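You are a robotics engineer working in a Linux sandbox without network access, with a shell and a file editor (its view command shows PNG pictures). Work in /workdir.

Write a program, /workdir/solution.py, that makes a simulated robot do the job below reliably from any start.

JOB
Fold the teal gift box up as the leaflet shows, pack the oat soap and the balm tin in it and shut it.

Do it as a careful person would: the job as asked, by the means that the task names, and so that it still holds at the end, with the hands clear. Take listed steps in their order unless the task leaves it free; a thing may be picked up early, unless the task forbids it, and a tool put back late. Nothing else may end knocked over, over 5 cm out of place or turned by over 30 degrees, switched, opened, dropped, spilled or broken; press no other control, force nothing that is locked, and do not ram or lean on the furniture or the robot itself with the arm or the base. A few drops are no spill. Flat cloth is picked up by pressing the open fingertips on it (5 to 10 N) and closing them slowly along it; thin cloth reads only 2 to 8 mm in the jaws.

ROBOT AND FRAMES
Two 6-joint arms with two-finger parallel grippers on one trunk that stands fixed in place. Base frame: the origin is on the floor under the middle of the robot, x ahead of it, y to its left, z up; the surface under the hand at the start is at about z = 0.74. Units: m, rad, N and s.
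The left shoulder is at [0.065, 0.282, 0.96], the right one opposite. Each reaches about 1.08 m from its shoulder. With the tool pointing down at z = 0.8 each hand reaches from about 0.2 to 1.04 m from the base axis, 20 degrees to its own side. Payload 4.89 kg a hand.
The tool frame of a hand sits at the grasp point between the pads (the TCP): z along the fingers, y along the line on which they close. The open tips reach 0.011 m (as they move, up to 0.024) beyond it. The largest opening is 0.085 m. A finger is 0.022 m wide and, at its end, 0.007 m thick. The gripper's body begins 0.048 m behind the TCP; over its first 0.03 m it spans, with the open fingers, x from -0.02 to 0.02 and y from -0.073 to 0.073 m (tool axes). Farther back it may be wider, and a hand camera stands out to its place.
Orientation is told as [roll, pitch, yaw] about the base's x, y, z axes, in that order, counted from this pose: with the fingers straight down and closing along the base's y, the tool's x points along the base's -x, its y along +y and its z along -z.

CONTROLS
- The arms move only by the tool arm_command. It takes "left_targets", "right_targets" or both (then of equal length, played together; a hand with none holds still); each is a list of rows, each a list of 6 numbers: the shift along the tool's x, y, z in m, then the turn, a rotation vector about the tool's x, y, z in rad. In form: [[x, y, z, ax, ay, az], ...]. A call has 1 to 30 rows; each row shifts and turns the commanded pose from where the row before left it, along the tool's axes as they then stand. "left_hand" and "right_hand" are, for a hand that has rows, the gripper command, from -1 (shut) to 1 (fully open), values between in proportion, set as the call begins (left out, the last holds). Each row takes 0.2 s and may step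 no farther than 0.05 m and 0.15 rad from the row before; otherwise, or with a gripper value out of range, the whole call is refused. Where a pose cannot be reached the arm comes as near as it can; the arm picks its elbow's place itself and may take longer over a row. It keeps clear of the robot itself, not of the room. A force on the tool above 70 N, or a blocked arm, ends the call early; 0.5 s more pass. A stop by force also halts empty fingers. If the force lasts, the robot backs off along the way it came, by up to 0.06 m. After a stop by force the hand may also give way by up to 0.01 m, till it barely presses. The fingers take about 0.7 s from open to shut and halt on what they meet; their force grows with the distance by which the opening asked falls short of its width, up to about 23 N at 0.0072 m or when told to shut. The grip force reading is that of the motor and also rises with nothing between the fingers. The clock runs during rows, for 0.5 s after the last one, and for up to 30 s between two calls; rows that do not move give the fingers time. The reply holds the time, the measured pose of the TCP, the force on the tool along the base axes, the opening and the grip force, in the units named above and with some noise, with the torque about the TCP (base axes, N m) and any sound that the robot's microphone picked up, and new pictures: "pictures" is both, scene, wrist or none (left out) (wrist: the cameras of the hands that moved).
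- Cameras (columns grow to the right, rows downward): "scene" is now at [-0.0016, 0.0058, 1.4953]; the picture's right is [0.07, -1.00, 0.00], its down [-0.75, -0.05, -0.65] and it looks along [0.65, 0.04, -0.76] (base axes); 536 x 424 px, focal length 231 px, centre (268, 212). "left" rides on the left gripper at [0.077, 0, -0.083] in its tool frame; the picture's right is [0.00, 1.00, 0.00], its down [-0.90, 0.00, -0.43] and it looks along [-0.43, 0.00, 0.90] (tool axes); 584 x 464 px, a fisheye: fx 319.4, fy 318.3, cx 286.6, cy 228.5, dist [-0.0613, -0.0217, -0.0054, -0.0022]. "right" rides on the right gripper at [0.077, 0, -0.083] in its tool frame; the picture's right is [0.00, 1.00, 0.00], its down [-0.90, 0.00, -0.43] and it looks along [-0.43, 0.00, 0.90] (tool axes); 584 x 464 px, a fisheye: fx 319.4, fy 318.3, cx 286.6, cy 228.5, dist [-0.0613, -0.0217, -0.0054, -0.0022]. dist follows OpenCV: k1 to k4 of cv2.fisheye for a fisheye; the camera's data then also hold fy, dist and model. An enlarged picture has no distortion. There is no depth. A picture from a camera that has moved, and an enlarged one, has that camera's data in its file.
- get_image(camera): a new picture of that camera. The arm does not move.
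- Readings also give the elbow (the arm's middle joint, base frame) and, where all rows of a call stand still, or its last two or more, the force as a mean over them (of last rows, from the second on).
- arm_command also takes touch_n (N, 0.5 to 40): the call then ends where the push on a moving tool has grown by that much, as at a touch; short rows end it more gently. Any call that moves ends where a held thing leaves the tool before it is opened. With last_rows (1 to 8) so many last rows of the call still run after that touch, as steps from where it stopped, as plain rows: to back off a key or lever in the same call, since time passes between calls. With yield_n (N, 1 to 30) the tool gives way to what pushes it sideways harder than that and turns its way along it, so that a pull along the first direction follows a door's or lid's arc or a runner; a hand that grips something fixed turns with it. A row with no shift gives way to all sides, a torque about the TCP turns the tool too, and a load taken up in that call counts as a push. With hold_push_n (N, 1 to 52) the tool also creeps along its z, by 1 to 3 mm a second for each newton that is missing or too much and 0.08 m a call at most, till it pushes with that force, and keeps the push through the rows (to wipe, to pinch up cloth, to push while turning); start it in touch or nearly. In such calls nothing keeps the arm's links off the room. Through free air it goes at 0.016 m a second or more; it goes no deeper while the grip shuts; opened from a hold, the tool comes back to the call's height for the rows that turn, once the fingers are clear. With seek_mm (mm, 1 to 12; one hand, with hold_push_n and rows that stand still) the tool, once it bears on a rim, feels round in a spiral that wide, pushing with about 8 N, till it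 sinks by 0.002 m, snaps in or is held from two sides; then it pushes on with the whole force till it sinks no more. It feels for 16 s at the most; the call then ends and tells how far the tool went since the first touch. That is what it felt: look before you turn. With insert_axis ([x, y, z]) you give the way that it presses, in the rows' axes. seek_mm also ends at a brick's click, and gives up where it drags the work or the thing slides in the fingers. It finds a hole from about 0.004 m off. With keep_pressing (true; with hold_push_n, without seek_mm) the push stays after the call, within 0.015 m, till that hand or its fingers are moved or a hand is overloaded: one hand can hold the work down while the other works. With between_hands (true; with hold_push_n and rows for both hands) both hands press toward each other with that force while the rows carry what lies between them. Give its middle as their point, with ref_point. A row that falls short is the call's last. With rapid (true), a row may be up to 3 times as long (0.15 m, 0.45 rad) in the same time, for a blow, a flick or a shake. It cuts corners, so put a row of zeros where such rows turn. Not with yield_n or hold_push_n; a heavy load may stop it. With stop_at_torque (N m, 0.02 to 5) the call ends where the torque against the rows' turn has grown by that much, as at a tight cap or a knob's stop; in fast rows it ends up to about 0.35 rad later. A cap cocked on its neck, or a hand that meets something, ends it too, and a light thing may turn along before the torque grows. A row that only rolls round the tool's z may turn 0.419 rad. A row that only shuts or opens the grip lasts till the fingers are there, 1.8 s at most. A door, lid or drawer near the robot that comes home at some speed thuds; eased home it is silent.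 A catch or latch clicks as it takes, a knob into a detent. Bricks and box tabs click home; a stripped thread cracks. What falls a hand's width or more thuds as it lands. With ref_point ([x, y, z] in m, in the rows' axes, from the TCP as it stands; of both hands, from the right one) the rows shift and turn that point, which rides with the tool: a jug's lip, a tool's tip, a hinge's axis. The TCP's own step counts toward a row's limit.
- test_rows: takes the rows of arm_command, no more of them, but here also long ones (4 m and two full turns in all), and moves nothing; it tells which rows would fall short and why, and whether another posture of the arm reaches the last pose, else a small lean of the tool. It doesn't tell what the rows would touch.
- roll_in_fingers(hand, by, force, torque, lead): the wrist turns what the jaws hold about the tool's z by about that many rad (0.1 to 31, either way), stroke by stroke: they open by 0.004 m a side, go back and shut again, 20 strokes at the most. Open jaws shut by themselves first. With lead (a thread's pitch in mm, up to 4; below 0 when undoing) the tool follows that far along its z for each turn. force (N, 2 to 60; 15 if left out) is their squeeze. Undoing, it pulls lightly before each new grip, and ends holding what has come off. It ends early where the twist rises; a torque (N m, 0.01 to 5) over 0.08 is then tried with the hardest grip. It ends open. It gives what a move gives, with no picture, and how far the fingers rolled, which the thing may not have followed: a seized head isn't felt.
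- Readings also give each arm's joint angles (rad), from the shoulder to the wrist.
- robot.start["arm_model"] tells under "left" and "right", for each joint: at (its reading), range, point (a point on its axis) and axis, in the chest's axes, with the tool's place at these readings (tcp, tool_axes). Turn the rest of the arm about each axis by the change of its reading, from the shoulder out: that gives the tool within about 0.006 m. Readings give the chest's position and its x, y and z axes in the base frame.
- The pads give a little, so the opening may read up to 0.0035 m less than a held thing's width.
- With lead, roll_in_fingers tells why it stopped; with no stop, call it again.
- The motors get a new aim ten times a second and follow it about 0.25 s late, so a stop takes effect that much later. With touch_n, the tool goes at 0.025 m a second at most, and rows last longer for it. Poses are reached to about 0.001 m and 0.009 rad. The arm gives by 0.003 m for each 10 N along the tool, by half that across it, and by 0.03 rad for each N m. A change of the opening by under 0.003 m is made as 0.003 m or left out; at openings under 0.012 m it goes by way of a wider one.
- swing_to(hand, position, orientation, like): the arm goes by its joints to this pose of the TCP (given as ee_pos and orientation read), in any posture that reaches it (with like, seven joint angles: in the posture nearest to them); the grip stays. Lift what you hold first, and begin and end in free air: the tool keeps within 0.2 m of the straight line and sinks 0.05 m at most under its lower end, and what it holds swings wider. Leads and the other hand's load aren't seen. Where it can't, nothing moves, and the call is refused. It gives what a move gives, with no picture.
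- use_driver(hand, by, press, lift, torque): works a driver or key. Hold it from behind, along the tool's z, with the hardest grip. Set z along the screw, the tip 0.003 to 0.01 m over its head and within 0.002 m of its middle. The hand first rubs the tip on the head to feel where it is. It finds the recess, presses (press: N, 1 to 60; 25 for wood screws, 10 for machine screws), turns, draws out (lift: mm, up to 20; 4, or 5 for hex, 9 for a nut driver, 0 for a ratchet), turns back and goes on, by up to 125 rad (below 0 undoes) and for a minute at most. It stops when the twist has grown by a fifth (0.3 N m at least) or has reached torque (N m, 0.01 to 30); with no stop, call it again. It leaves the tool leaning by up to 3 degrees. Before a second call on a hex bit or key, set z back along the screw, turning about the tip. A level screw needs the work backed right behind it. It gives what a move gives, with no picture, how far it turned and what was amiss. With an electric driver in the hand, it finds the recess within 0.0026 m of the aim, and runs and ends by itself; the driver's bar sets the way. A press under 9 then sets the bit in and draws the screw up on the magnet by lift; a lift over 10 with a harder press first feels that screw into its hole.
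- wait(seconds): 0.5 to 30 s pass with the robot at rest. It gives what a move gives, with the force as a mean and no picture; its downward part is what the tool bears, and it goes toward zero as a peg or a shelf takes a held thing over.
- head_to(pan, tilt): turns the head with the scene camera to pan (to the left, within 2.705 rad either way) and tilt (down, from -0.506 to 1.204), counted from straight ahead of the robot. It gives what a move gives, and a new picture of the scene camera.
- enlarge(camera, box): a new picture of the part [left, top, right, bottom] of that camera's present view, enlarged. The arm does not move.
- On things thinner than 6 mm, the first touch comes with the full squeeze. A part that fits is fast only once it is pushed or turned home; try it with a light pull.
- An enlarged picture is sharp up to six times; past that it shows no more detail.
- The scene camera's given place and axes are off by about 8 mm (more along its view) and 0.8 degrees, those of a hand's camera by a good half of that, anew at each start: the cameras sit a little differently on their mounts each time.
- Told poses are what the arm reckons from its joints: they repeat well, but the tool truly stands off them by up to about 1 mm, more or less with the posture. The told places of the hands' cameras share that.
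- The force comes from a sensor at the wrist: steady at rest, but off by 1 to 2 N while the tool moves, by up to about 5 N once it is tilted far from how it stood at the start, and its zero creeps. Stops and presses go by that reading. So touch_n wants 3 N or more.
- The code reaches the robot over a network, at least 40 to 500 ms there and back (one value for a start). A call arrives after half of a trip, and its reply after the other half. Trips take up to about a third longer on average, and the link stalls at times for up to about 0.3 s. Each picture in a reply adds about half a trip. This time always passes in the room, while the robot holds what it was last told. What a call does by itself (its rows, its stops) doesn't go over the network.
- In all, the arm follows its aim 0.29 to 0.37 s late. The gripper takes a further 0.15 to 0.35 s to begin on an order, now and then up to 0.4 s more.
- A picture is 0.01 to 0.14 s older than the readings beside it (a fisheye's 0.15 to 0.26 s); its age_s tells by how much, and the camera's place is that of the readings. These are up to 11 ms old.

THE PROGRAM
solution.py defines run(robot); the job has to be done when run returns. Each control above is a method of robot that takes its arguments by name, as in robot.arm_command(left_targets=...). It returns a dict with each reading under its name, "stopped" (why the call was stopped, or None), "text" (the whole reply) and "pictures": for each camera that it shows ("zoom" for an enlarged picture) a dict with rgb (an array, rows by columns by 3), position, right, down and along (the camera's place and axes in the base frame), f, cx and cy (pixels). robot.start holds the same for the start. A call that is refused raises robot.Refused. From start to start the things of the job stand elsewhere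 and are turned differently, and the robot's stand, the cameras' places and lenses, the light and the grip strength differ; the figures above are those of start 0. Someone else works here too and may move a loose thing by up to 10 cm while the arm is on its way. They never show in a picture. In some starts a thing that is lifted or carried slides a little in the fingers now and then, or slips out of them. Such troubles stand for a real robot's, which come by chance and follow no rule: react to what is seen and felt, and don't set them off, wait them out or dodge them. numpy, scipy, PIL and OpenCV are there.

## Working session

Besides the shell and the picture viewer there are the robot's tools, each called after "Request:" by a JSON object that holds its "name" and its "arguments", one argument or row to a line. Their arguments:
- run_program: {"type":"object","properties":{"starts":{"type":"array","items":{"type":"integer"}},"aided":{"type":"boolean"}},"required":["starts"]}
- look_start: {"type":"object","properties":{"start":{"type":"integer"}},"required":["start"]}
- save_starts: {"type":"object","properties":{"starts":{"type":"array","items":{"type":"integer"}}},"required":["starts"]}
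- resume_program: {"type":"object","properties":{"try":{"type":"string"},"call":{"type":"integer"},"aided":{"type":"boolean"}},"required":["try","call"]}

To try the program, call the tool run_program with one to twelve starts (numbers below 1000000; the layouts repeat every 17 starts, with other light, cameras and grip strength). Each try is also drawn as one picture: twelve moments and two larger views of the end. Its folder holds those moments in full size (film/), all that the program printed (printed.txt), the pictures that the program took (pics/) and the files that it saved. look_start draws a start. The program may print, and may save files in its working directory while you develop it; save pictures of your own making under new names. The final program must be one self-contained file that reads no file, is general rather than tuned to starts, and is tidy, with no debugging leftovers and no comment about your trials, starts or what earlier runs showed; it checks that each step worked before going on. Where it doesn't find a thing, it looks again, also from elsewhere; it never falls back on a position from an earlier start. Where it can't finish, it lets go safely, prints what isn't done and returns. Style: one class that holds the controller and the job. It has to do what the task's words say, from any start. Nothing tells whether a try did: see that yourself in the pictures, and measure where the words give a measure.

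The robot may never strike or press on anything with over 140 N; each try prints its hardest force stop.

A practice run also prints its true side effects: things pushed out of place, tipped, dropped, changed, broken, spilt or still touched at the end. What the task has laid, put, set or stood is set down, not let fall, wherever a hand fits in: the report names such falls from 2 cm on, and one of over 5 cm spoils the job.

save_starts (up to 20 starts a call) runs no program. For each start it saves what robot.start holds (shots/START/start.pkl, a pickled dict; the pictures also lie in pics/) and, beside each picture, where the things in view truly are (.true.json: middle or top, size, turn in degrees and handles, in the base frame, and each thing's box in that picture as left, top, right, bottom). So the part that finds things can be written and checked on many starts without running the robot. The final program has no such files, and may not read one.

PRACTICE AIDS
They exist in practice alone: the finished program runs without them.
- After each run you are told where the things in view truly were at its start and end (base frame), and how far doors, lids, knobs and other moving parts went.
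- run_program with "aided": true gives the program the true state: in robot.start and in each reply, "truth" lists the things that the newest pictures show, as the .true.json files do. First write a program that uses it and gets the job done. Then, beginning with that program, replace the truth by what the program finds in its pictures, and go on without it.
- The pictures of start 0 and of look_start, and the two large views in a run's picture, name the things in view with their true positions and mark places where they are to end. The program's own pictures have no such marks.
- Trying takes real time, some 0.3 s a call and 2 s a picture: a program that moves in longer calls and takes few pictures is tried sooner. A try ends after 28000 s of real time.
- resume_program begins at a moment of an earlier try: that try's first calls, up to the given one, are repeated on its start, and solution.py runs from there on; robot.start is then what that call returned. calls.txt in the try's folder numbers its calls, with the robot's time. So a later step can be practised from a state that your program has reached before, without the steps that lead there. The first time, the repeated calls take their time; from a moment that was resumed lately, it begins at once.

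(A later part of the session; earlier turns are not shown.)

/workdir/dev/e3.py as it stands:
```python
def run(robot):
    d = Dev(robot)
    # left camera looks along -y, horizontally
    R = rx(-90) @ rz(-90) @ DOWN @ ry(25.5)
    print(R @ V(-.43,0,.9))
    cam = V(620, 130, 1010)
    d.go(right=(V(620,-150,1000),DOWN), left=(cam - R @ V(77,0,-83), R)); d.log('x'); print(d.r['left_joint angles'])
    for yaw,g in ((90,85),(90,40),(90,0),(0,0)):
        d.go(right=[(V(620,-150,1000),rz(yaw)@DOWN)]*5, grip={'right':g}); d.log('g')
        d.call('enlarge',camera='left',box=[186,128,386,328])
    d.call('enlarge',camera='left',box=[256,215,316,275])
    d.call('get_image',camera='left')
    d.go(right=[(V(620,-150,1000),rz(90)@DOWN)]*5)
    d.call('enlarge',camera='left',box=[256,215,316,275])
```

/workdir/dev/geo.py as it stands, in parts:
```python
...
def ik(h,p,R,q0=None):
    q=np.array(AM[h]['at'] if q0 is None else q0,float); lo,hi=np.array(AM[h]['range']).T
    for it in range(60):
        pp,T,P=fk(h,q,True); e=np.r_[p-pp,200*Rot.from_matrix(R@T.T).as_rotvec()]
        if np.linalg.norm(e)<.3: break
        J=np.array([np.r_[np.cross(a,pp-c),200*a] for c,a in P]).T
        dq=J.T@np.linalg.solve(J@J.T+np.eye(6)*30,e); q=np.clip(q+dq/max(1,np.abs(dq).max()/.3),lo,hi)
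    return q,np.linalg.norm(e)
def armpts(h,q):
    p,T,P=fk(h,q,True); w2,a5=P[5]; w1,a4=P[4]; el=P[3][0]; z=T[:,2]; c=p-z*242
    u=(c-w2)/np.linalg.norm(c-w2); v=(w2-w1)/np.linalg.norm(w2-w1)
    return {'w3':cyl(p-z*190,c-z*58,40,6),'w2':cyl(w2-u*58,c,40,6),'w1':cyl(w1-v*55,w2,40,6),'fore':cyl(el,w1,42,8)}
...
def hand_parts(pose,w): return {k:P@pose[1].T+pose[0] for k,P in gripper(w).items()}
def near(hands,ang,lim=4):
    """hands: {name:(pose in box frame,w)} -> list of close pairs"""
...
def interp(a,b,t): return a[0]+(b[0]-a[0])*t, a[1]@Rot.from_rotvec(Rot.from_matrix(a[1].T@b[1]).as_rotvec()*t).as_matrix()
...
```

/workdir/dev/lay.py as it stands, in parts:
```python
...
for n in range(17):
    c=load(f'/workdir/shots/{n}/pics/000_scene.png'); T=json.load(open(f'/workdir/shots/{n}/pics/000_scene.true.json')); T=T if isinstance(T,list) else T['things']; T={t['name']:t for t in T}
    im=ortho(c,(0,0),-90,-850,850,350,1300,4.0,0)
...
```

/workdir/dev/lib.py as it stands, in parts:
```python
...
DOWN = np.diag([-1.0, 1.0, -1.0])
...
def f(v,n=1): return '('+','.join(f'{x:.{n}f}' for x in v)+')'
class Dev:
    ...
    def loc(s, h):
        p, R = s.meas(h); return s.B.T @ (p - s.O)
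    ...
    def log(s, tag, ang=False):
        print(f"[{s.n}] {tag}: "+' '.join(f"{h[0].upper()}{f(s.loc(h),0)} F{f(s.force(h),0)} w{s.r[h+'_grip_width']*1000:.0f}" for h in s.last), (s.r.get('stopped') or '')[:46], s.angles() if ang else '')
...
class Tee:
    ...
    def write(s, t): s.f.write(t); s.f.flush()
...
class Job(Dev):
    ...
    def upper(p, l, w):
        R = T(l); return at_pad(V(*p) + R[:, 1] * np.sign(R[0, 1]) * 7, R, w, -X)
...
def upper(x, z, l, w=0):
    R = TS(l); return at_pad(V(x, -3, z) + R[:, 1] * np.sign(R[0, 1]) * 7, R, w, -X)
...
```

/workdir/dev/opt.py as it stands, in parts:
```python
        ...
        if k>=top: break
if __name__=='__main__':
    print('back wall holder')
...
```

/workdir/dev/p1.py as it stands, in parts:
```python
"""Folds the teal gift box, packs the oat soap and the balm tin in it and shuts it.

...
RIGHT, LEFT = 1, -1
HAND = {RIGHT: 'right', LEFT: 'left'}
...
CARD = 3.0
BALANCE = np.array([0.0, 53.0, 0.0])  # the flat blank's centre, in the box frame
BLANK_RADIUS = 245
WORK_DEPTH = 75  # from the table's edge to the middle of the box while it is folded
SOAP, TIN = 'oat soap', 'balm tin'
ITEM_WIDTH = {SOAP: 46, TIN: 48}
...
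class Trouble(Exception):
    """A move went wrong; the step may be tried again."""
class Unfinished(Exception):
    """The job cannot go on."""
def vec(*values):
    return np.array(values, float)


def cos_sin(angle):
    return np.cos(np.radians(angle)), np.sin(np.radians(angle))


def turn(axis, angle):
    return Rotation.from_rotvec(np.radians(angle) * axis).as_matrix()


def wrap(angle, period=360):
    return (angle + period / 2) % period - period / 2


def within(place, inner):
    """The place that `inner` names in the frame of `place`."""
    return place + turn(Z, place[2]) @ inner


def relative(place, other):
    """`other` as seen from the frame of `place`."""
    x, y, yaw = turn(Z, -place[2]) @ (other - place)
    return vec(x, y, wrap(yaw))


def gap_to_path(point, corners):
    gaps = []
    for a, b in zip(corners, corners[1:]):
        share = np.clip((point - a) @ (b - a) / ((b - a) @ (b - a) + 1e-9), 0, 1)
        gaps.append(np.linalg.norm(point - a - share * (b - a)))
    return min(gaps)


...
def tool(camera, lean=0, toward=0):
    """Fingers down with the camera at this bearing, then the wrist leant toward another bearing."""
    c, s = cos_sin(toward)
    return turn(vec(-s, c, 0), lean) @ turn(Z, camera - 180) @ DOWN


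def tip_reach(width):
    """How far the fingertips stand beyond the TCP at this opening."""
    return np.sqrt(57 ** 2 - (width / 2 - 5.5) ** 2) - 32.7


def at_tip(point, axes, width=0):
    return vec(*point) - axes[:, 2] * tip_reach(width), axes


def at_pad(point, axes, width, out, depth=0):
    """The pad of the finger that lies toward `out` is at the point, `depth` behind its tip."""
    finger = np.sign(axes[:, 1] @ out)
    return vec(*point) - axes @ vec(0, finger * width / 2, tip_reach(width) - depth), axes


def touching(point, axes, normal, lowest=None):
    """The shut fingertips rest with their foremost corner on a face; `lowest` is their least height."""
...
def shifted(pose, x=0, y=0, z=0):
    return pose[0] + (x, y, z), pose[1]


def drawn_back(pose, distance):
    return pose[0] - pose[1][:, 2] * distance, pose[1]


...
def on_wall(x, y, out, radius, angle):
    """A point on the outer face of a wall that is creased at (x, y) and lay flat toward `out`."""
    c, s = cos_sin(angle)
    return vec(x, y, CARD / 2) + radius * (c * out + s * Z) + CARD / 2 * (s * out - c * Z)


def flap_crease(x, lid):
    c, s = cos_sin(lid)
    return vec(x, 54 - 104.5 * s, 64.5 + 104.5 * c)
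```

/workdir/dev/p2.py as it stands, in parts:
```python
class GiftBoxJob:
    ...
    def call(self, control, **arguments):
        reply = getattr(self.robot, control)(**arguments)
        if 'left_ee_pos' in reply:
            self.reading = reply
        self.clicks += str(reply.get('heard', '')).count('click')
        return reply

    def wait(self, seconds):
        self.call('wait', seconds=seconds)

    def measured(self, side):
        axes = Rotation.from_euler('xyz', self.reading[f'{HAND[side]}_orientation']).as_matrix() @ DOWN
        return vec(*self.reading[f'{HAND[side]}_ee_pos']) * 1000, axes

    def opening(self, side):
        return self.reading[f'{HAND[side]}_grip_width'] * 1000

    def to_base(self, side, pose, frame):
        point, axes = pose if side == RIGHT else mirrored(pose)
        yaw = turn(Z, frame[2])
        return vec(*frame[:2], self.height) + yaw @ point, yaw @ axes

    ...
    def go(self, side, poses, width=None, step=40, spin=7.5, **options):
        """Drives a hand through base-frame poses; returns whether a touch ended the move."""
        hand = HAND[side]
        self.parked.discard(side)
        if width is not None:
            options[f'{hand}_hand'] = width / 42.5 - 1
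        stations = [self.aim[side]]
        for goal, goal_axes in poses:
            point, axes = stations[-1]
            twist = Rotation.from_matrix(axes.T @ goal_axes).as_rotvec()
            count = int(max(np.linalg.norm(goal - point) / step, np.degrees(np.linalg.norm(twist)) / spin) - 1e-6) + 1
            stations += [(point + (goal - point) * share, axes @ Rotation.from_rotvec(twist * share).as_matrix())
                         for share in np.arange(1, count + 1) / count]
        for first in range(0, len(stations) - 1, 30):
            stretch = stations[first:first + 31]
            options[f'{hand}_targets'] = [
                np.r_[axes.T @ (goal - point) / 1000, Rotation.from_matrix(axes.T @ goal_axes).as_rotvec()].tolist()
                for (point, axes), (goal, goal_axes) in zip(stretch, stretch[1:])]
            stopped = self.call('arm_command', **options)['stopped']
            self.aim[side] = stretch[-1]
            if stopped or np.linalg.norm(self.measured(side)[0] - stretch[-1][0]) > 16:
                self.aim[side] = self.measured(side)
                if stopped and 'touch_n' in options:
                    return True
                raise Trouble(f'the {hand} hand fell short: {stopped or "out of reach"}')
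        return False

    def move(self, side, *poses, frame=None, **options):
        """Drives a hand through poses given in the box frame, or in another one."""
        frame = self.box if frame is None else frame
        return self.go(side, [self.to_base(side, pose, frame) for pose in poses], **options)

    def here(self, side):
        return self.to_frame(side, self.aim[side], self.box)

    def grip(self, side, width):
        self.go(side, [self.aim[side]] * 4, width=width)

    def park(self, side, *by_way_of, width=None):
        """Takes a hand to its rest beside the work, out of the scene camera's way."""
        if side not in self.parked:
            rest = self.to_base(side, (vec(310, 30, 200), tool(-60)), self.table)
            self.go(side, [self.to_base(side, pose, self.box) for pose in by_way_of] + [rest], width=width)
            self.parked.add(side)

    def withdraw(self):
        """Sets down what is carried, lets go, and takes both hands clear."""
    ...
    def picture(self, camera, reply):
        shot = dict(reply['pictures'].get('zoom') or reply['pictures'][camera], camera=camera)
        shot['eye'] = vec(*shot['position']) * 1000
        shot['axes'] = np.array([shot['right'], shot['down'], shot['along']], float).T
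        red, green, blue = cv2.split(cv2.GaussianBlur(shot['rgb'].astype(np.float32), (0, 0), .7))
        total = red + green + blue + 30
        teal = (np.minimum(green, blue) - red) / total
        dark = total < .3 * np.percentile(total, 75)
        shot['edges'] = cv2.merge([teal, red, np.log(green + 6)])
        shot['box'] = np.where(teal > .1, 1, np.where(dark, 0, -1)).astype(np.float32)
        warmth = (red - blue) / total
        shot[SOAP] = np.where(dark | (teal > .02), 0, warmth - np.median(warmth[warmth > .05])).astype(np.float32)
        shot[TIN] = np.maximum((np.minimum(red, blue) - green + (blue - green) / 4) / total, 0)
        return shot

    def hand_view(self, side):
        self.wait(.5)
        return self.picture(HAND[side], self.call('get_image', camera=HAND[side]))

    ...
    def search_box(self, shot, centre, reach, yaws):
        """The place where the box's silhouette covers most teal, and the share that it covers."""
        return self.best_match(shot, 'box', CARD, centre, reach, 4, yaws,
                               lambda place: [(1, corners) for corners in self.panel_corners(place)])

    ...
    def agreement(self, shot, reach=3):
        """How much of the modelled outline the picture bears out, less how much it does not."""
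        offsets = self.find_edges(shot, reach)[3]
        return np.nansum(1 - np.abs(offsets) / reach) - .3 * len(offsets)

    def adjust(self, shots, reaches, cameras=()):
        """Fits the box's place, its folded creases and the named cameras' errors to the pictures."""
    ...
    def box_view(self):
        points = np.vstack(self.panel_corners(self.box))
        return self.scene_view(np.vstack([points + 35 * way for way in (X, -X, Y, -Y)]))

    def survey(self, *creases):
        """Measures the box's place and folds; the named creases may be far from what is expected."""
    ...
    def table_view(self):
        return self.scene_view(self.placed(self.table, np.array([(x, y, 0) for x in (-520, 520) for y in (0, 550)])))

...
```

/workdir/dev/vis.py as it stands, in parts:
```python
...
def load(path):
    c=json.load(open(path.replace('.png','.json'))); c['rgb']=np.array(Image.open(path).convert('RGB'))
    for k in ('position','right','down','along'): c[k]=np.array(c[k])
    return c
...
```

```bash
cd /workdir/dev; cat > p3.py <<'E'
    def seek(self, item):
        """Looks for an item from the head, then from each hand held over its half of the table."""
        middle = within(self.table, vec(0, 250, 0))[:2]
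        if self.spot(item, self.table_view(), middle, 540):
            return
        for depth in (60, 220):
            for side in HAND:
                self.move(side, (vec(330, depth, 280), tool(-90)), frame=self.table, width=85)
                seen = self.spot(item, self.hand_view(side), within(self.table, vec(side * 300, depth + 50, 0))[:2], 320)
                self.park(side)
                if seen:
                    return
        raise Unfinished(f'the {item} is not to be seen')

    def check_still(self):
        """Makes sure, with a hand about to come down on the box, that it has not been moved."""
        shot = self.box_view()
        covers = [self.search_box(shot, self.box[:2], reach, [self.box[2]])[0] for reach in (4, 120)]
        if covers[1] > covers[0] + .04:
            raise Trouble('the box has moved')

    # Getting ready

    def feel_table(self):
        """Finds the table's near edge and its height with a fingertip of each hand."""
        ahead = vec(0, 0, -90)
        start, touches, heights = 390, [], []
        for side in (LEFT, RIGHT):
            def feel(*points, **options):
                poses = [at_tip((380, depth, level), tool(-90)) for depth, level in points]
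                return self.move(side, *poses, frame=ahead, width=0, **options)

            feel((start, 150), (start, 25))
            while feel((start, -10), touch_n=4):
                feel((start, 25), (start - 50, 25))
                start -= 50
            if not feel((800, -10), touch_n=4):
                raise Unfinished('there is no table ahead')
            touches.append(self.measured(side)[0][:2] + (11, 0))
            depth = touches[-1][0]
            feel((depth - 25, -10), (depth - 25, 20), (depth + 16, 20), (depth + 16, 10))
            feel((depth + 16, -10), touch_n=4)
            heights.append(self.measured(side)[0][2] - tip_reach(0))
            feel((depth + 16, 170))
            start = depth - 70
        across = touches[1] - touches[0]
        self.table = vec(*np.mean(touches, 0), np.degrees(np.arctan2(across[1], across[0])))
        self.height = np.mean(heights)

    def look_round(self):
        self.scene = self.call('head_to', pan=0, tilt=.87)['pictures']['scene']
        shot = self.table_view()
        for item in ITEM_WIDTH:
            self.spot(item, shot, within(self.table, vec(0, 250, 0))[:2], 540)
        self.feel_table()
        for side in HAND:
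            self.park(side)
        self.box = self.search_box(self.table_view(), within(self.table, vec(0, 200, 0))[:2], 400, range(0, 360, 5))[1]
        self.survey()

    def calibrate(self):
        """Fits how the three cameras truly sit, from views of the flat blank."""
        shots = []
        for side in HAND:
            for x, y, camera in ((90, 60, -90), (60, 130, 10)):
                self.move(side, (vec(x, y, 170), tool(camera)), frame=self.table, width=85)
                shots.append(self.hand_view(side))
            self.park(side)
        self.survey()
        as_seen = self.box
        self.box = self.search_box(shots[0], as_seen[:2], 60, as_seen[2] + np.arange(-4, 5))[1]
        self.adjust(shots, (16, 8, 4), ('left', 'right'))
        scene = self.box_view()
        self.camera_error['scene'][:3] += vec(*(self.box - as_seen)[:2], 0) @ scene['axes']
        self.adjust(shots + [scene], (10, 5, 3), tuple(self.camera_error))
        if min(self.agreement(shot) for shot in shots + [scene]) < 0:
            self.camera_error = {name: np.zeros(6) for name in self.camera_error}
            self.box = as_seen
            raise Trouble('the cameras do not agree')

    # The soap and the tin

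    def item_grip(self, item, place, side):
        """The pose, in the table frame, in which a hand holds the item at this place."""
        x, y, yaw = relative(self.table, place)
        camera = wrap(side * yaw + 90, 180) - 90 if item == SOAP else -90
        return at_tip((side * x, y, 7), tool(camera, 15, camera), ITEM_WIDTH[item])

    def holds(self, side, item):
        return abs(self.opening(side) - ITEM_WIDTH[item] + 1) < 3.5

    def take(self, item):
        """Grips an item, having looked at it from close by; returns the hand's side and its pose."""
        for _ in range(6):
            if item not in self.items:
                self.seek(item)
            expected = self.items.pop(item)
            side = RIGHT if relative(self.table, expected)[0] > 0 else LEFT
            self.park(-side)
            self.move(side, shifted(self.item_grip(item, expected, side), z=90), frame=self.table, width=82)
            if not self.spot(item, self.hand_view(side), expected[:2], 130):
                self.park(side)
            elif np.linalg.norm(self.items[item][:2] - expected[:2]) < 25:
                pose = self.item_grip(item, self.items.pop(item), side)
                self.move(side, shifted(pose, z=40), frame=self.table)
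                if not self.move(side, pose, frame=self.table, touch_n=8):
                    self.grip(side, ITEM_WIDTH[item] - 8)
                    if self.holds(side, item):
                        self.carrying = side
                        return side, pose
                self.grip(side, 82)
                self.move(side, shifted(pose, z=90), frame=self.table)
                self.park(side)
        raise Trouble(f'the {item} could not be gripped')

    def blank_route(self):
        """The way of the blank's centre to where it can turn freely, in the table frame."""
        x, y, _ = relative(self.table, within(self.box, BALANCE))
        return [vec(x, y), vec(x, 105), vec(0, 105)]

    def is_aside(self, point):
        return abs(point[0]) > 355 and gap_to_path(point, self.blank_route()) > BLANK_RADIUS + 60

    def set_aside(self, item):
        """Moves an item out of the room that the blank and the hands need."""
        for _ in range(4):
            if item not in self.items:
                self.seek(item)
            if self.is_aside(relative(self.table, self.items[item])[:2]):
                return
            try:
                side, pose = self.take(item)
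                now = pose[0][:2] * (side, 1)
                others = [relative(self.table, place)[:2] for place in self.items.values()]
                spots = [vec(side * x, y) for x in range(380, 501, 20) for y in range(80, 241, 20)]
                spots = [spot for spot in spots if self.is_aside(spot - (side * 20, 0))
                         and all(np.linalg.norm(spot - other) > 130 for other in others)]
                spot = min(spots or [vec(side * 500, 200)], key=lambda spot: np.linalg.norm(spot - now))
                there = shifted(pose, *((spot - now) * (side, 1)))
                self.move(side, shifted(pose, z=9), shifted(there, z=9), frame=self.table, step=20)
                self.move(side, there, frame=self.table, touch_n=4)
                self.grip(side, 75)
                self.carrying = None
                self.move(side, shifted(there, z=90), frame=self.table)
                self.spot(item, self.hand_view(side), within(self.table, vec(*spot, 0))[:2], 130)
                self.park(side)
            except Trouble as trouble:
                self.recover(trouble)
        raise Unfinished(f'the {item} is in the way')

    # Holding and moving the box

    def press_down(self, side, pose, depth, width):
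        """Brings the open fingertips down on the card at this pose and presses by a depth."""
        self.move(side, shifted(pose, z=100), width=width)
        self.check_still()
        self.move(side, shifted(pose, z=8), step=30)
        self.move(side, shifted(pose, z=-depth), step=4)

    def lift_off(self, side):
        pose = self.here(side)
        self.move(side, shifted(pose, z=12), step=6)
        self.park(side, shifted(pose, z=130))

    @staticmethod
    def on_base(x, y, camera=-90, lean=0):
        return at_tip((x, y, CARD + 11 * cos_sin(lean)[1]), tool(camera, lean, camera), 85)

    def slide_box(self, side, pose, route):
        """Drags the box under a hand at this pose; the route lists places of its centre in the table frame."""
        centre, poses = relative(self.table, within(self.box, BALANCE)), []
        for stop in route:
            change = stop - centre
            change[2] = wrap(change[2])
            count = int(max(np.linalg.norm(change[:2]) / 14, abs(change[2]) / 5)) + 1
            for share in np.arange(1, count + 1) / count:
                self.box = within(within(self.table, centre + change * share), -BALANCE)
                poses.append(self.to_base(side, pose, self.box))
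            centre = stop
        self.go(side, poses)

    def is_at(self, goal, gap, twist):
        x, y, yaw = relative(within(self.table, goal), self.box)
        return np.hypot(x, y) < gap and abs(yaw) < twist

    def drag(self, goal, holder=None):
        """Drags the blank to a place in the table frame, turning it where it has room."""
        x, _, yaw = relative(self.table, self.box)
        if holder:
            side, pose = holder, self.on_base(16, 0, lean=15)
        else:
            side = RIGHT if x > 0 else LEFT
            midway = side * (yaw + wrap(goal[2] - yaw) / 2)
            pose = self.on_base(0, 20, min((0, 90, 180, 270), key=lambda camera: abs(wrap(camera + midway + 70))))
        route = [within(goal, BALANCE)]
        if not self.is_at(goal, 70, 10):
            stops = self.blank_route()[1:]
            route = [vec(*stop, yaw) for stop in stops] + [vec(*stops[-1], goal[2])] + route
        self.press_down(side, pose, 5, 85)
        self.slide_box(side, shifted(pose, z=-5), route)
        self.lift_off(side)

    def bring(self, goal, holder=None, gap=8):
        if not self.is_at(goal, gap, 3):
            self.attempt('moving the blank', lambda: self.drag(goal, holder), lambda: self.is_at(goal, gap, 3))

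    @staticmethod
    def on_front_wall(level=0, height=5.5):
        lean = turn(X, 2)
        return at_tip(vec(45, -54, level) + lean @ Z * height, lean @ tool(0, 15, 0), CARD)

    def pinch_front_wall(self, side, height=5.5):
        """Takes the front wall between the fingers, puts the box at its work place and presses it down."""
        self.move(side, self.on_front_wall(90), width=40)
        self.check_still()
        self.move(side, self.on_front_wall(0, height), step=20)
        self.pinching = side
        self.grip(side, 0)
        if not 1 < self.opening(side) < 6:
            raise Trouble('the front wall is not between the fingers')
        goal = vec(0, WORK_DEPTH, 0)
        if not self.is_at(goal, 20, 6):
            self.move(side, self.on_front_wall(3, height), step=3)
            self.slide_box(side, self.on_front_wall(3, height), [within(goal, BALANCE)])
        self.move(side, self.on_front_wall(-6, height), step=3)

    def free_front_wall(self, side):
        self.move(side, shifted(self.here(side), z=6))
        self.grip(side, 24)
        self.pinching = None
        self.park(side, self.on_front_wall(90), shifted(self.on_front_wall(130), x=130))

    # Folding

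    def lift_back_wall(self, side):
        """With the lid's wing over the table's edge, lifts it from below so that the back wall's crease gives."""
        def under_wing(angle, lean):
            return at_pad(on_wall(97, 54, Y, 145, angle), turn(Y, 15) @ tool(0, lean, 90), 85, Y)

        self.press_down(-side, self.on_base(16, 0, lean=15), 7, 85)
        arc = [under_wing(*stage) for stage in ((-8, 42), (5, 38), (20, 32), (35, 28), (50, 24), (65, 20), (80, 18), (92, 18))]
        self.move(side, shifted(arc[0], y=70, z=110), shifted(arc[0], y=70, z=-2), width=85)
        self.move(side, *arc, step=20)
        self.wait(3)
        self.move(side, *arc[-2:1:-1], step=30)
        self.park(side, shifted(arc[2], x=75), shifted(arc[2], x=95, z=90))
        self.lift_off(-side)
        self.folds['back wall'] = 46

    def fold_front_wall(self):
        """Lifts the overhanging front wall and presses it far over, so that it springs back to upright."""
        def pushing(point, lean):
            return at_pad(point, tool(0, lean, -90), 14, Y)

        self.press_down(LEFT, self.on_base(30, 28), 8, 85)
        arc = [pushing(on_wall(65, -54, -Y, radius, angle), lean) for angle, radius, lean in (
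            (0, 48, 40), (20, 48, 40), (40, 48, 38), (60, 47, 35), (80, 46, 30), (100, 46, 30), (120, 46, 30),
            (135, 46, 30), (151, 46, 30))]
        self.move(RIGHT, pushing((130, -140, 130), 40), pushing((65, -140, -18), 40), width=0)
        self.move(RIGHT, pushing((65, -102, -18), 40), *arc, step=20)
        self.wait(12)
        self.move(RIGHT, *arc[-2:2:-1], step=25)
        self.park(RIGHT, shifted(arc[3], y=-20, z=60), shifted(arc[3], x=120, y=-20, z=100))
        self.lift_off(LEFT)
        self.folds['front wall'] = 85

    def fold_back_wall(self):
        """Swings the back wall over by the lid's wing, then slides down to the wall itself and presses it flat."""
        def pushing(x, radius, angle, axes):
            c, s = cos_sin(angle)
            return touching(on_wall(x, 54, Y, radius, angle), axes, vec(0, s, -c))

        self.press_down(LEFT, at_tip((185, 0, CARD + 2), tool(0, 10, 0), 80), 9, 80)
        start = self.folds['back wall'] - 16
        arc = [pushing(100, 143, angle, tool(0, 20, 35)) for angle in np.linspace(start, 128, 9)]
        arc += [pushing(60, 105, 128, tool(0, 20, 50))]
        press = [pushing(20, 50, angle, tool(0, lean, 60)) for angle, lean in ((128, 20), (142, 16), (157, 12))]
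        self.move(RIGHT, shifted(arc[0], x=110, y=-40, z=90), shifted(arc[0], x=80, y=15), shifted(arc[0], y=15), width=0)
        self.move(RIGHT, *arc, *press, step=18)
        self.wait(11)
        back = [pushing(x, radius, angle, tool(0, 20, 35)) for x, radius, angle in (
            (60, 105, 135), (100, 140, 130), (100, 140, 115), (100, 140, 100), (100, 140, 88), (100, 140, 76))]
        self.move(RIGHT, press[1], *back, step=18)
        self.park(RIGHT, shifted(back[-1], x=90, y=10))
        self.lift_off(LEFT)
        self.folds['back wall'] = 86

    @staticmethod
    def sweep(crease_x, radius, crease_y, level, wall, final):
        """Poses that swing an ear or a wing inward about its upright crease, well past square.

        `wall` is 1 at the back and -1 at the front; `crease_y` and `level` are functions of the angle.
        """
        poses = []
        for angle in (-25, 0, 20, 40, 60, 80, 100, 116, 132, final):
            c, s = cos_sin(angle)
            bearing = np.interp(angle, (0, 90, 145), (40, -30, -75))
            lean = np.interp(angle, (30, 90, 145), (46, 34, 26))
            axes = tool(bearing, lean, bearing) if wall > 0 else tool(-20, 8, 0)
            normal = vec(s, wall * c, 0)
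            point = vec(crease_x + radius * c, wall * (crease_y(angle) - radius * s), level(angle))
            poses.append(touching(point + normal * CARD / 2, axes, normal, level(angle)))
        return poses

    def swing_in(self, side, poses, *approach):
        self.move(side, *(shifted(poses[0], *offset) for offset in approach), width=0)
        self.move(side, *poses, step=20)
        self.wait(10)
        self.move(side, *poses[-2:3:-1], drawn_back(poses[4], 70))

    def fold_ears(self, side):
        back, front = (f'{HAND[side]} {wall} ear' for wall in ('back', 'front'))
        self.pinch_front_wall(-side)
        if self.folds[back] < EAR_FOLDED:
            poses = self.sweep(90, 38, lambda _: 55, lambda angle: np.interp(angle, (0, 100, 146), (9, 11, 8)), 1, 146)
            self.swing_in(side, poses, (90, 0, 90), (45, 0, 20))
            self.folds[back] = 85
        if self.folds[front] < EAR_FOLDED:
            self.swing_in(side, self.sweep(90, 38, lambda _: 56.5, lambda _: 33, -1, 146), (70, 0, 90), (0, 0, 60))
            self.folds[front] = 85
        self.park(side)
        self.free_front_wall(-side)

    def nudge_back_wall(self, side):
        """Pushes the back wall a little past upright, so that it comes to rest square."""
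        def behind(x, y, z):
            return at_tip((x, y, z), tool(0, 20, 30))

        self.move(side, behind(210, 20, 130), behind(210, 110, 120), behind(75, 110, 90), width=0)
        self.move(side, behind(75, 70, 90), step=6)
        self.move(side, behind(75, 100, 90), step=5)
        self.move(side, behind(210, 110, 120))

    def roll_side(self, side):
        """Raises a side wall over the ears, rolls its inner wall down and presses the tabs into their slots."""
        def axes(lean):
            return tool(-90, lean, 0)

        def inner_finger(point, lean, width=0):
            """The back of the finger that is nearer to the box is at the point."""
            return at_pad(point + axes(lean)[:, 1] * np.sign(axes(lean)[0, 1]) * 7, axes(lean), width, -X)

        def raising(angle, radius, lean, width=0):
            return inner_finger(on_wall(93.3, -3, X, radius, angle), lean, width)

        def outer_finger(level, lean, width=50, x=95.3):
            return at_pad((x, -3, level), axes(lean), width, X)

        def astride(lean, width, level=9):
            return at_pad((95.3, -3, level + 38), axes(lean), width, X, depth=38)

        hand = HAND[side]
        self.clicks = 0
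        self.pinch_front_wall(-side)
        if not any(self.folds[f'{other} outer wall'] > 70 for other in HAND.values()):
            self.nudge_back_wall(side)
        rolling = [outer_finger(*stage) for stage in ((56, 46), (54, 38), (51, 30), (48, 20), (43, 12), (38, 5), (32, 2))]
        if self.folds[f'{hand} outer wall'] > 70:
            self.move(side, outer_finger(110, 2), width=50)
            self.move(side, rolling[-1], step=15)
        elif self.folds[f'{hand} outer wall'] > 20:
            self.move(side, outer_finger(110, 55, x=230), outer_finger(35, 55, x=200), width=50)
            self.move(side, outer_finger(32, 55, x=150), outer_finger(42, 52, x=125), outer_finger(48, 48, x=108),
                      outer_finger(50, 44), *rolling[2:], step=15)
        else:
            self.move(side, inner_finger(vec(250, -3, 110), 40), inner_finger(vec(250, -3, 12), 40), width=0)
            (point, grip), tilt, pivot = self.on_front_wall(), turn(Y, 6), X * 93
            self.move(-side, (pivot + tilt @ (point - pivot) + 3 * Z, tilt @ grip), step=4)
            self.move(side, inner_finger(vec(210, -3, 12), 40), step=15)
            self.move(-side, self.on_front_wall(), self.on_front_wall(-6), step=3)
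            self.move(side, *(raising(*stage) for stage in ((15, 116, 40), (30, 114, 42), (45, 113, 46), (60, 112, 50))), step=25)
            self.move(side, *[raising(60, 112, 50, 50)] * 3, raising(75, 110, 50, 50), raising(90, 110, 50, 50), width=50, step=15)
            over = [inner_finger(on_wall(91.8, -3, X, 45, angle) + 63 * Z, 50, 50) for angle in (105, 120)]
            self.move(side, *over, *rolling, step=15)
        self.move(side, *[astride(0, 44, 30)] * 2, astride(-4, 42, 22), astride(-8, 42, 10), width=42, step=8)
        self.move(side, astride(-8, 36), astride(-8, 32), astride(-8, 30), width=30)
        self.move(side, astride(-8, 24), astride(-8, 15), astride(-8, 15), astride(-4, 12), astride(0, 10),
                  astride(0, 10, 5), astride(0, 10, 3), width=0)
        self.grip(side, 30)
        above = at_tip((90, -3, 82), axes(0))
        self.move(side, shifted(self.here(side), z=80))
        self.move(side, *[above] * 3, width=0)
        self.move(side, shifted(above, z=-20), step=4)
        self.park(side, above, shifted(above, x=100, z=60))
        self.free_front_wall(-side)
        self.folds.update({f'{hand} outer wall': 90, f'{hand} wall top': 82, f'{hand} inner wall': 97})

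    # Packing and shutting

    def packed_place(self, item):
        """Where the item lies in the box, in the box frame, or None."""
        if self.spot(item, self.box_view(), self.box[:2], 80):
            place = relative(self.box, self.items[item])
            if abs(place[0]) < 80 and abs(place[1]) < 50:
                return place
        return None

    def pack(self, item):
        """Sets an item down in the box: the first toward its hand's side, the second in the room left."""
        def holding(x, y, level, lean=0):
            width = ITEM_WIDTH[item]
            return at_tip((x, y, level + width / 2 * abs(cos_sin(lean)[1])), turn(Y, lean) @ tool(-90, 15, -90), width)

        side, pose = self.take(item)
        x, lean, final_x, final_lean = (18, 0, 42, -18) if item == SOAP else (25, -6, 27, -6)
        half = 1 if item == SOAP else -side * np.sign(relative(self.box, self.items[SOAP])[0])
        self.move(side, shifted(pose, z=9), frame=self.table, step=20)
        self.move(side, holding(210, -30, 16))
        self.check_still()
        self.move(side, holding(170, -30, 84), holding(half * x, -10, 84), holding(half * x, 6, 55, half * lean),
                  holding(half * x, 6, 24, half * lean), step=30)
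        self.move(side, holding(half * x, 6, 9.5, half * lean), touch_n=4)
        self.move(side, *[self.here(side)] * 3, width=ITEM_WIDTH[item] + 6)
        self.carrying = None
        self.move(side, holding(half * x, 6, 9.5, half * lean), step=5)
        pushed = holding(half * (final_x + 2), 6, 9.5, half * final_lean)
        self.move(side, pushed, step=6, spin=4.5)
        self.move(side, drawn_back(shifted(pushed, x=half), 40), holding(half * x, -22, 110), step=25)
        self.park(side, holding(200, -50, 130))

    def fold_wing(self, side):
        self.pinch_front_wall(-side, height=30)
        poses = self.sweep(82, 41, lambda angle: np.interp(angle, (-25, 0, 20, 90, 150), (54, 53, 48, 53, 57)),
                           lambda _: 104, 1, 152)
        self.swing_in(side, poses, (90, -60, 50), (70, 0, 20))
        self.park(side)
        self.free_front_wall(-side)
        self.folds[f'{HAND[side]} wing'] = 88

    def crease_flap(self):
        """Pinches the tuck flap and bends it forward, while the other hand holds a side wall down."""
        def pinch(lid, flap):
            axes = turn(X, lid + flap) @ tool(0)
            return at_tip(flap_crease(0, lid) - axes[:, 2] * 12, axes, CARD)

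        self.press_down(LEFT, at_pad((91, -36, 66.5), tool(-90, 38, 0), 30, -X), 4, 30)
        upright = pinch(1, max(self.folds['flap'] - 1, 0))
        self.move(RIGHT, shifted(upright, 150, -30, 80), drawn_back(upright, 70), width=40)
        self.move(RIGHT, upright, step=20)
        self.grip(RIGHT, 0)
        if not 1 < self.opening(RIGHT) < 6:
            raise Trouble('the flap is not between the fingers')
        self.move(RIGHT, *(pinch(1 - 6 * share, 81 * share) for share in np.linspace(.1, 1, 10) if 81 * share > self.folds['flap']))
        self.wait(8)
        self.move(RIGHT, *(pinch(0, flap) for flap in (72, 64, 56, 50)))
        self.grip(RIGHT, 30)
        clear = drawn_back(pinch(0, 50), 65)
        self.park(RIGHT, clear, shifted(clear, x=160))
        self.lift_off(LEFT)
        self.folds['flap'] = 46

    def shut_lid(self):
        """Takes lid and flap in the open jaws, steers the flap in behind the front wall and presses the lid home."""
        x, width = -25, 44

        def axes(lean):
            return turn(X, lean) @ tool(0)

        def on_flap(flap, radius):
            point = flap_crease(x, 0) + turn(X, flap) @ vec(0, CARD / 2, radius)
            return at_pad(point + turn(X, -5) @ Y * 7 * (flap < 85), axes(-5), width, -Y)

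        def over_corner(lid, flap, lean):
            top, across = turn(X, lid) @ Y, turn(X, lean) @ Y
            _, face, along = turn(X, lid + flap).T
            radius = (CARD / 2 - top @ (CARD / 2 * face + width * across)) / (top @ along)
            return at_pad(flap_crease(x, lid) + CARD / 2 * face + radius * along, axes(lean), width, -Y)

        def on_lid(lid, lean):
            point = flap_crease(x, lid) + turn(X, lid) @ vec(0, CARD / 2, -40)
            return at_pad(point - turn(X, lean) @ Y * 7 * (lid - lean > 90), axes(lean), width, Y)

        backstop = touching((45, 55.5, 38), tool(-80, 58, 18), Y)
        behind = shifted(backstop, y=25)
        self.move(LEFT, shifted(behind, 130, -20, 70), shifted(behind, 90, 0, 20), width=0)
        self.check_still()
        self.move(LEFT, behind)
        self.move(LEFT, backstop, step=8)
        poses = [on_flap(*stage) for stage in ((45, 47), (70, 42), (85, 41))]
        poses += [over_corner(*stage) for stage in (
            (0, 100, -5), (10, 104, -5), (20, 107, -3), (30, 110, 2), (40, 114, 10), (50, 118, 19), (58, 118, 27), (65, 118, 34))]
        poses += [on_lid(*stage) for stage in ((66, 20), (68, 8), (71, -3), (76, -10))]
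        self.move(RIGHT, shifted(poses[0], 170, -20, 50), shifted(poses[0], 0, -10, 45), shifted(poses[0], z=15), width=width)
        self.move(RIGHT, *poses, step=12)
        self.move(RIGHT, on_lid(83, -10), on_lid(90, -10), shifted(on_lid(90, -10), z=-3), step=6)
        self.move(LEFT, behind)
        self.park(LEFT, drawn_back(behind, 120))
        self.lift_off(RIGHT)
        self.wait(5)
        self.folds.update({'lid': 90, 'flap': 90})

    # The job

    def recover(self, trouble):
        print(f'Trying again: {trouble}')
        self.withdraw()

    def attempt(self, what, act, done, *creases):
        """Repeats a step till the pictures show that it is done; the named creases are measured afresh."""
        for _ in range(4):
            try:
                act()
            except Trouble as trouble:
                self.recover(trouble)
            self.survey(*creases)
            if done():
                return
        raise Unfinished(f'{what} failed')

    def fold(self, act, least):
        """Repeats a step till each of the creases stands at its least angle."""
        self.attempt('folding the ' + ' and '.join(least), act,
                     lambda: all(self.folds[crease] >= angle for crease, angle in least.items()), *least)

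    def get_ready(self):
        self.look_round()
        for item in ITEM_WIDTH:
            self.set_aside(item)
        self.survey()
        side = RIGHT if relative(self.table, self.box)[2] < 0 else LEFT
        self.bring(vec(-side * BALANCE[1], 105, -side * 90), gap=25)
        self.attempt('calibrating the cameras', self.calibrate, lambda: self.camera_error['scene'].any())

    def raise_walls(self):
        side = RIGHT if relative(self.table, self.box)[2] < 0 else LEFT

        def lift_back_wall():
            self.bring(vec(-side * BALANCE[1], 55, -side * 90), -side)
            self.lift_back_wall(side)

        def fold_front_wall():
            self.bring(vec(0, WORK_DEPTH, 0), -side)
            self.fold_front_wall()

        self.fold(lift_back_wall, {'back wall': 25})
        self.fold(fold_front_wall, {'front wall': 78})
        self.fold(self.fold_back_wall, {'back wall': 78})

    def fold_all_ears(self):
        for side, hand in HAND.items():
            self.fold(lambda: self.fold_ears(side), {f'{hand} back ear': EAR_FOLDED, f'{hand} front ear': EAR_FOLDED})

    def roll_sides(self):
        for side in (LEFT, RIGHT):
            creases = [f'{HAND[side]} {name}' for name in ('outer wall', 'wall top', 'inner wall')]
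            self.attempt(f'locking the {HAND[side]} wall', lambda: self.roll_side(side),
                         lambda: self.clicks and self.folds[creases[0]] > 80, *creases)

    def pack_items(self):
        for item in ITEM_WIDTH:
            self.attempt(f'packing the {item}', lambda: self.pack(item), lambda: self.packed_place(item) is not None)

    def shut_box(self):
        for side, hand in HAND.items():
            self.fold(lambda: self.fold_wing(side), {f'{hand} wing': 76})
        self.fold(self.crease_flap, {'flap': 30})
        self.fold(self.shut_lid, {'lid': 85})

    def run(self):
        steps = [('finding the things', self.get_ready), ('the front and back walls', self.raise_walls),
                 ('the ears', self.fold_all_ears), ('the side walls', self.roll_sides),
                 ('packing', self.pack_items), ('shutting the lid', self.shut_box)]
        try:
            while steps:
                steps[0][1]()
                steps.pop(0)
            print('The box is folded, packed and shut.')
        except (Trouble, Unfinished, self.robot.Refused) as why:
            print(f'Stopped, as {why}. Not done: ' + ', '.join(name for name, _ in steps) + '.')
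            try:
                self.withdraw()
            except (Trouble, self.robot.Refused) as trouble:
                print(f'The hands are not clear: {trouble}')


def run(robot):
    GiftBoxJob(robot).run()
E
python3 - <<'E'
import re
s=open('p1.py').read()
s=s.replace("SOAP, TIN =","EAR_FOLDED = 68\nSOAP, TIN =",1)
open('p1.py','w').write(s)
s=open('p2.py').read()
s=s.replace("""        dark = total < .3 * np.percentile(total, 75)
        shot['edges'] = cv2.merge([teal, red, np.log(green + 6)])
        shot['box'] = np.where(teal > .1, 1, np.where(dark, 0, -1)).astype(np.float32)
        warmth = (red - blue) / total
""","""        warmth = (red - blue) / total
        dark = total < .3 * np.percentile(total, 75)
        shot['edges'] = cv2.merge([teal, red, np.log(green + 6)])
        shot['box'] = (teal > .12).astype(np.float32) - (warmth > .07)
""")
open('p2.py','w').write(s)
E
cat p1.py p2.py p3.py > main.py; rm p1.py p2.py p3.py; wc -l main.py; python3 -c "import main"
```

```text
1115 main.py
```

```bash
cd /workdir/dev; cat > dry.py <<'E'
import sys, inspect, pickle, numpy as np
import geo, main as M
from scipy.spatial import cKDTree
from scipy.spatial.transform import Rotation as Rot
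def short(n):
    m={'front wall':'FW','back wall':'BW','flap':'TF','lid':'lid','base':'base'}
    if n in m: return m[n]
    a=n.split(); return a[0][0].upper()+('LW' if a[1]=='wing' else (a[1][0]+a[2][0]).upper())
class Fake:
    class Refused(Exception): pass
    def __init__(s,n):
        s.start=pickle.load(open(f'/workdir/shots/{n}/start.pkl','rb')); s.r=dict(s.start); s.log=[]; s.t=0
        s.pose={h:(np.array(s.r[h+'_ee_pos'])*1000,M.DOWN.copy()) for h in('left','right')}; s.w={'left':85,'right':85}
    def wait(s,seconds): s.t+=seconds; return s.r
    def arm_command(s,**k):
        h='left' if 'left_targets' in k else 'right'; p,R=s.pose[h]; rows=[]
        if h+'_hand' in k: assert abs(k[h+'_hand'])<=1; s.w[h]=(k[h+'_hand']+1)*42.5
        for r in k[h+'_targets']:
            assert np.linalg.norm(r[:3])<.05 and np.linalg.norm(r[3:])<.15
            p=p+R@np.array(r[:3])*1000; R=R@Rot.from_rotvec(r[3:]).as_matrix(); rows.append((p,R))
        s.pose[h]=p,R; s.t+=.2*len(rows)+.9; o='left' if h=='right' else 'right'
        fr=[f for f in inspect.stack() if f.filename.endswith('main.py') and f.function not in('call','go','move','park','grip')][0]
        s.log.append(dict(h=h,rows=rows,w=s.w[h],other=s.pose[o],ow=s.w[o],at=f'{fr.function}:{fr.lineno}',box=s.job.box.copy(),folds=dict(s.job.folds),step=s.job.nstep))
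        s.r=dict(s.r,stopped=None); s.r[h+'_ee_pos']=p/1000; s.r[h+'_orientation']=Rot.from_matrix(R@M.DOWN).as_euler('xyz'); s.r[h+'_grip_width']=max(s.w[h],3)/1000
        return s.r
class Dry(M.GiftBoxJob):
    nstep=0
    def look_round(s):
        for side in M.HAND: s.park(side)
    def survey(s,*a): s.nstep+=1; s.post[s.nstep-1]=dict(s.folds); s.clicks=2
    def check_still(s): pass
    def hand_view(s,side): pass
    def box_view(s): pass
    def holds(s,*a): return True
    def calibrate(s):
        try: super().calibrate()
        except TypeError: s.camera_error['scene']+=1
    def spot(s,item,shot,centre,reach): s.items[item]=np.r_[centre,s.yaws[item]]; return True
    def packed_place(s,item): s.items[item]=M.within(s.box,M.vec(-40,0,0)); return 1
def dry(n,edge,only=None,lim=6):
    import json
    t={x['name']:x for x in json.load(open(f'/workdir/shots/{n}/pics/000_scene.true.json'))['things']}; pl=lambda k:np.r_[np.array(t[k]['centre'][:2])*1000,t[k]['yaw']]
    r=Fake(n); j=r.job=Dry(r); j.post={}; j.table=M.vec(edge,0,-90); j.box=pl('teal gift box'); j.items={k:pl(k) for k in M.ITEM_WIDTH}; j.yaws={k:pl(k)[2] for k in M.ITEM_WIDTH}
    j.run(); print('calls',len(r.log),'time',round(r.t))
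    q={h:np.array(r.start[h+'_joint angles']) for h in('left','right')}
    for L in r.log:
        h=L['h']; o='left' if h=='right' else 'right'; out={}
        chk=only is None or L['at'].split(':')[0] in only or only=='ik'
        def note(k,v):
            out[k]=min(out.get(k,99),v)
        oa=cKDTree(np.vstack([*geo.armpts(o,q[o]).values(),*geo.hand_parts(L['other'],L['ow']).values()])[::3]) if chk else None
        for i,(p,R) in enumerate(L['rows']):
            q[h],e=geo.ik(h,p,R,q[h])
            if not chk: continue
            if e>1: note('UNREACH',-e)
            if abs(np.sin(q[h][5]))<.15: note('sing',abs(np.sin(q[h][5]))*100)
            if i%2 and i<len(L['rows'])-1: continue
            A=geo.armpts(h,q[h]); d=oa.query(np.vstack([*A.values(),*geo.hand_parts((p,R),L['w']).values()])[::5],distance_upper_bound=30)[0].min()
            if d<22: note('other',d)
            for k,P in A.items():
                P=P[P[:,0]>edge]
                if len(P) and P[:,2].min()<765: note(k+':table',P[:,2].min()-740)
            if only=='ik' or L['at'].startswith('slide_box'): continue
            B=M.turn(M.Z,L['box'][2]); loc=(B.T@(p-np.r_[L['box'][:2],740]),B.T@R)
            if np.abs(loc[0][:2]).max()>330: continue
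            res=[]
            for F in (L['folds'],j.post.get(L['step'],L['folds'])):
                res.append({t.split('=')[0][2:]:float(t.split('=')[1]) for t in geo.near({'r':(loc,L['w'])},{short(k):v for k,v in F.items()},lim).split()})
            for k in set(res[0])|set(res[1]):
                tag='' if k in res[0] and k in res[1] else '<' if k in res[0] else '>'
                if not k.startswith(('pad','back')): note(k.replace('+','').replace('-','')+tag,min(x.get(k,99) for x in res))
                elif only and only!='ik': note('f:'+k.split(':')[1]+tag,min(x.get(k,99) for x in res))
        if out: print(L['at'],h[0].upper(),' '.join(f'{k}={v:.0f}' for k,v in sorted(out.items())))
if __name__=='__main__': dry(int(sys.argv[1]),int(sys.argv[2]),None if len(sys.argv)<4 else 'ik' if sys.argv[3]=='ik' else sys.argv[3:])
E
(time python3 dry.py 4 620 ik) 2>&1 | tail -40 & (python3 dry.py 16 430 > /tmp/d16.txt 2>&1); wait; echo; cat /tmp/d16.txt | cut -c1-200
```

```text
The box is folded, packed and shut.
calls 217 time 612
lift_back_wall:781 L other=11
fold_back_wall:816 R UNREACH=-16

real	0m5.241s
user	0m5.114s
sys	0m0.080s

The box is folded, packed and shut.
calls 218 time 617
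lift_back_wall:780 L coup:table=-12 knuck:table=-13
lift_back_wall:781 L block:TF>=-1 coup:LLW>=-1 coup:table=-12 knuck:LLW>=-1 knuck:table=-12 other=20
lift_back_wall:783 L block:TF>=-1
fold_front_wall:797 R coup:table=-6 knuck:table=-6
fold_front_wall:798 R coup:FW>=3 coup:table=-6 knuck:FW>=-1 knuck:table=-6
fold_front_wall:800 R knuck:FW>=-1
fold_back_wall:817 R block:TF>=-1 block:lid>=-1 body:RLW>=1 body:TF>=-1 body:lid>=-1 cam:RLW>=-1 cam:TF>=-0 cam:lid>=-0 coup:BW>=2 coup:RLW>=1 coup:TF>=-1 coup:lid>=-1 knuck:BW>=3 knuck:lid>=-1
fold_back_wall:821 R block:TF>=-1 block:lid>=-1 body:RLW>=3 body:TF>=-1 body:lid>=-1 cam:RLW>=-1 cam:TF>=1 cam:lid>=0 coup:BW>=3 coup:RLW>=-1 coup:TF>=4 coup:lid>=-1 knuck:BW>=4 knuck:lid>=-1
pinch_front_wall:756 L knuck:FW=-1
pinch_front_wall:763 L body:FW=0 knuck:FW=-1
swing_in:845 R coup:RBE>=3 coup:RFE>=-1 knuck:RBE<=6 knuck:RBE>=-0 knuck:RFE>=-1
swing_in:847 R coup:RFE>=-1 knuck:RBE>=-0 knuck:RFE>=-1
free_front_wall:766 L knuck:FW=-1
pinch_front_wall:756 R knuck:FW=-1
pinch_front_wall:763 R body:FW=1 knuck:FW=-1
swing_in:845 L coup:LBE>=2 coup:LFE>=-1 knuck:LBE>=-1 knuck:LFE>=-1
swing_in:847 L body:LFE>=6 coup:LBE>=6 coup:LFE>=-1 knuck:LBE>=-1 knuck:LFE>=-1
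free_front_wall:766 R knuck:FW=-1
pinch_front_wall:756 R knuck:FW=-1
pinch_front_wall:763 R body:FW=1 knuck:FW=-1
nudge_back_wall:868 L block:TF=1 body:LLW=2 body:TF=2 body:lid=-0 coup:LLW=-1 coup:lid=-1 knuck:LLW=-1 knuck:TF=5 knuck:lid=-1
nudge_back_wall:869 L body:LLW=3 body:TF=3 body:lid=2 coup:LLW=-1 coup:lid=-1 knuck:LLW=-1 knuck:lid=-1
roll_side:906 R body:FW=3 knuck:FW=-1
roll_side:908 R body:FW=1 knuck:FW=-1
roll_side:913 L knuck:LBE=1 knuck:LFE=0 knuck:LIW>=2 knuck:LOW>=-1 knuck:LWT>=-1
roll_side:914 L knuck:LBE=-1 knuck:LFE=-1 knuck:LIW>=1 knuck:LOW>=-1 knuck:LWT>=-1
roll_side:915 L coup:LOW>=5 knuck:LBE=-1 knuck:LFE=-1 knuck:LIW>=-1 knuck:LOW>=-1 knuck:LWT>=-1
free_front_wall:766 R knuck:FW=-1
pinch_front_wall:754 L body:LIW=6
pinch_front_wall:756 L body:LIW=6 knuck:FW=-1
pinch_front_wall:763 L body:FW=0 body:LIW=3 body:LWT=4 knuck:FW=-1 knuck:LIW=6
roll_side:906 L body:FW=3 body:LIW=2 body:LWT=3 coup:LIW=5 knuck:FW=-1 knuck:LIW=2 knuck:LWT=3
roll_side:908 L body:FW=0 body:LIW=3 body:LWT=4 knuck:FW=-1 knuck:LIW=4 knuck:LWT=5
roll_side:913 R knuck:RBE=1 knuck:RFE=-0 knuck:RIW>=2 knuck:ROW>=-1 knuck:RWT>=-1
roll_side:914 R knuck:RBE=-1 knuck:RFE=-1 knuck:RIW>=0 knuck:ROW>=-1 knuck:RWT>=-1
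roll_side:915 R coup:ROW>=5 knuck:RBE=-1 knuck:RFE=-1 knuck:RIW>=-1 knuck:ROW>=-1 knuck:RWT>=-1
free_front_wall:766 L body:LIW=6 knuck:FW=-1
free_front_wall:767 L body:LIW=6
pack:955 L coup:LIW=4 coup:LWT=4 knuck:LIW=4 knuck:LWT=4
pack:955 R coup:RIW=3 coup:RWT=4 knuck:RIW=3 knuck:RWT=4
pinch_front_wall:756 L knuck:FW=1
pinch_front_wall:763 L knuck:FW=-1
swing_in:845 R coup:RLW>=1 knuck:RLW<=3 knuck:RLW>=-1
swing_in:847 R coup:RLW>=5 knuck:RLW>=-1
free_front_wall:766 L knuck:FW=1
pinch_front_wall:754 R coup:RLW=-1
pinch_front_wall:756 R coup:RLW=2 knuck:FW=1
pinch_front_wall:763 R coup:RLW=3 knuck:FW=-1
swing_in:845 L coup:LLW<=6 coup:LLW>=0 knuck:LLW<=3 knuck:LLW>=-1
swing_in:847 L coup:LLW>=5 knuck:LLW>=-1
free_front_wall:766 R coup:RLW=2 knuck:FW=1
free_front_wall:767 R coup:RLW=-1
free_front_wall:769 R coup:RLW=4
crease_flap:977 R knuck:TF<=2
crease_flap:978 R coup:TF<=5 knuck:TF<=-1
crease_flap:981 R coup:TF<=4 knuck:TF<=2 knuck:TF>=1
crease_flap:983 R knuck:TF>=5
crease_flap:984 R knuck:TF>=5
shut_lid:1016 L coup:lid<=3 knuck:BW=2 knuck:LBE=5 knuck:LLW<=4 knuck:lid=1
shut_lid:1022 R body:TF<=-1 coup:TF<=-1 knuck:TF<=-1
shut_lid:1023 R body:TF<=-0 coup:TF<=4
lift_off:700 R body:TF<=2
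lift_off:701 R body:TF<=6 coup:TF<=-1
```

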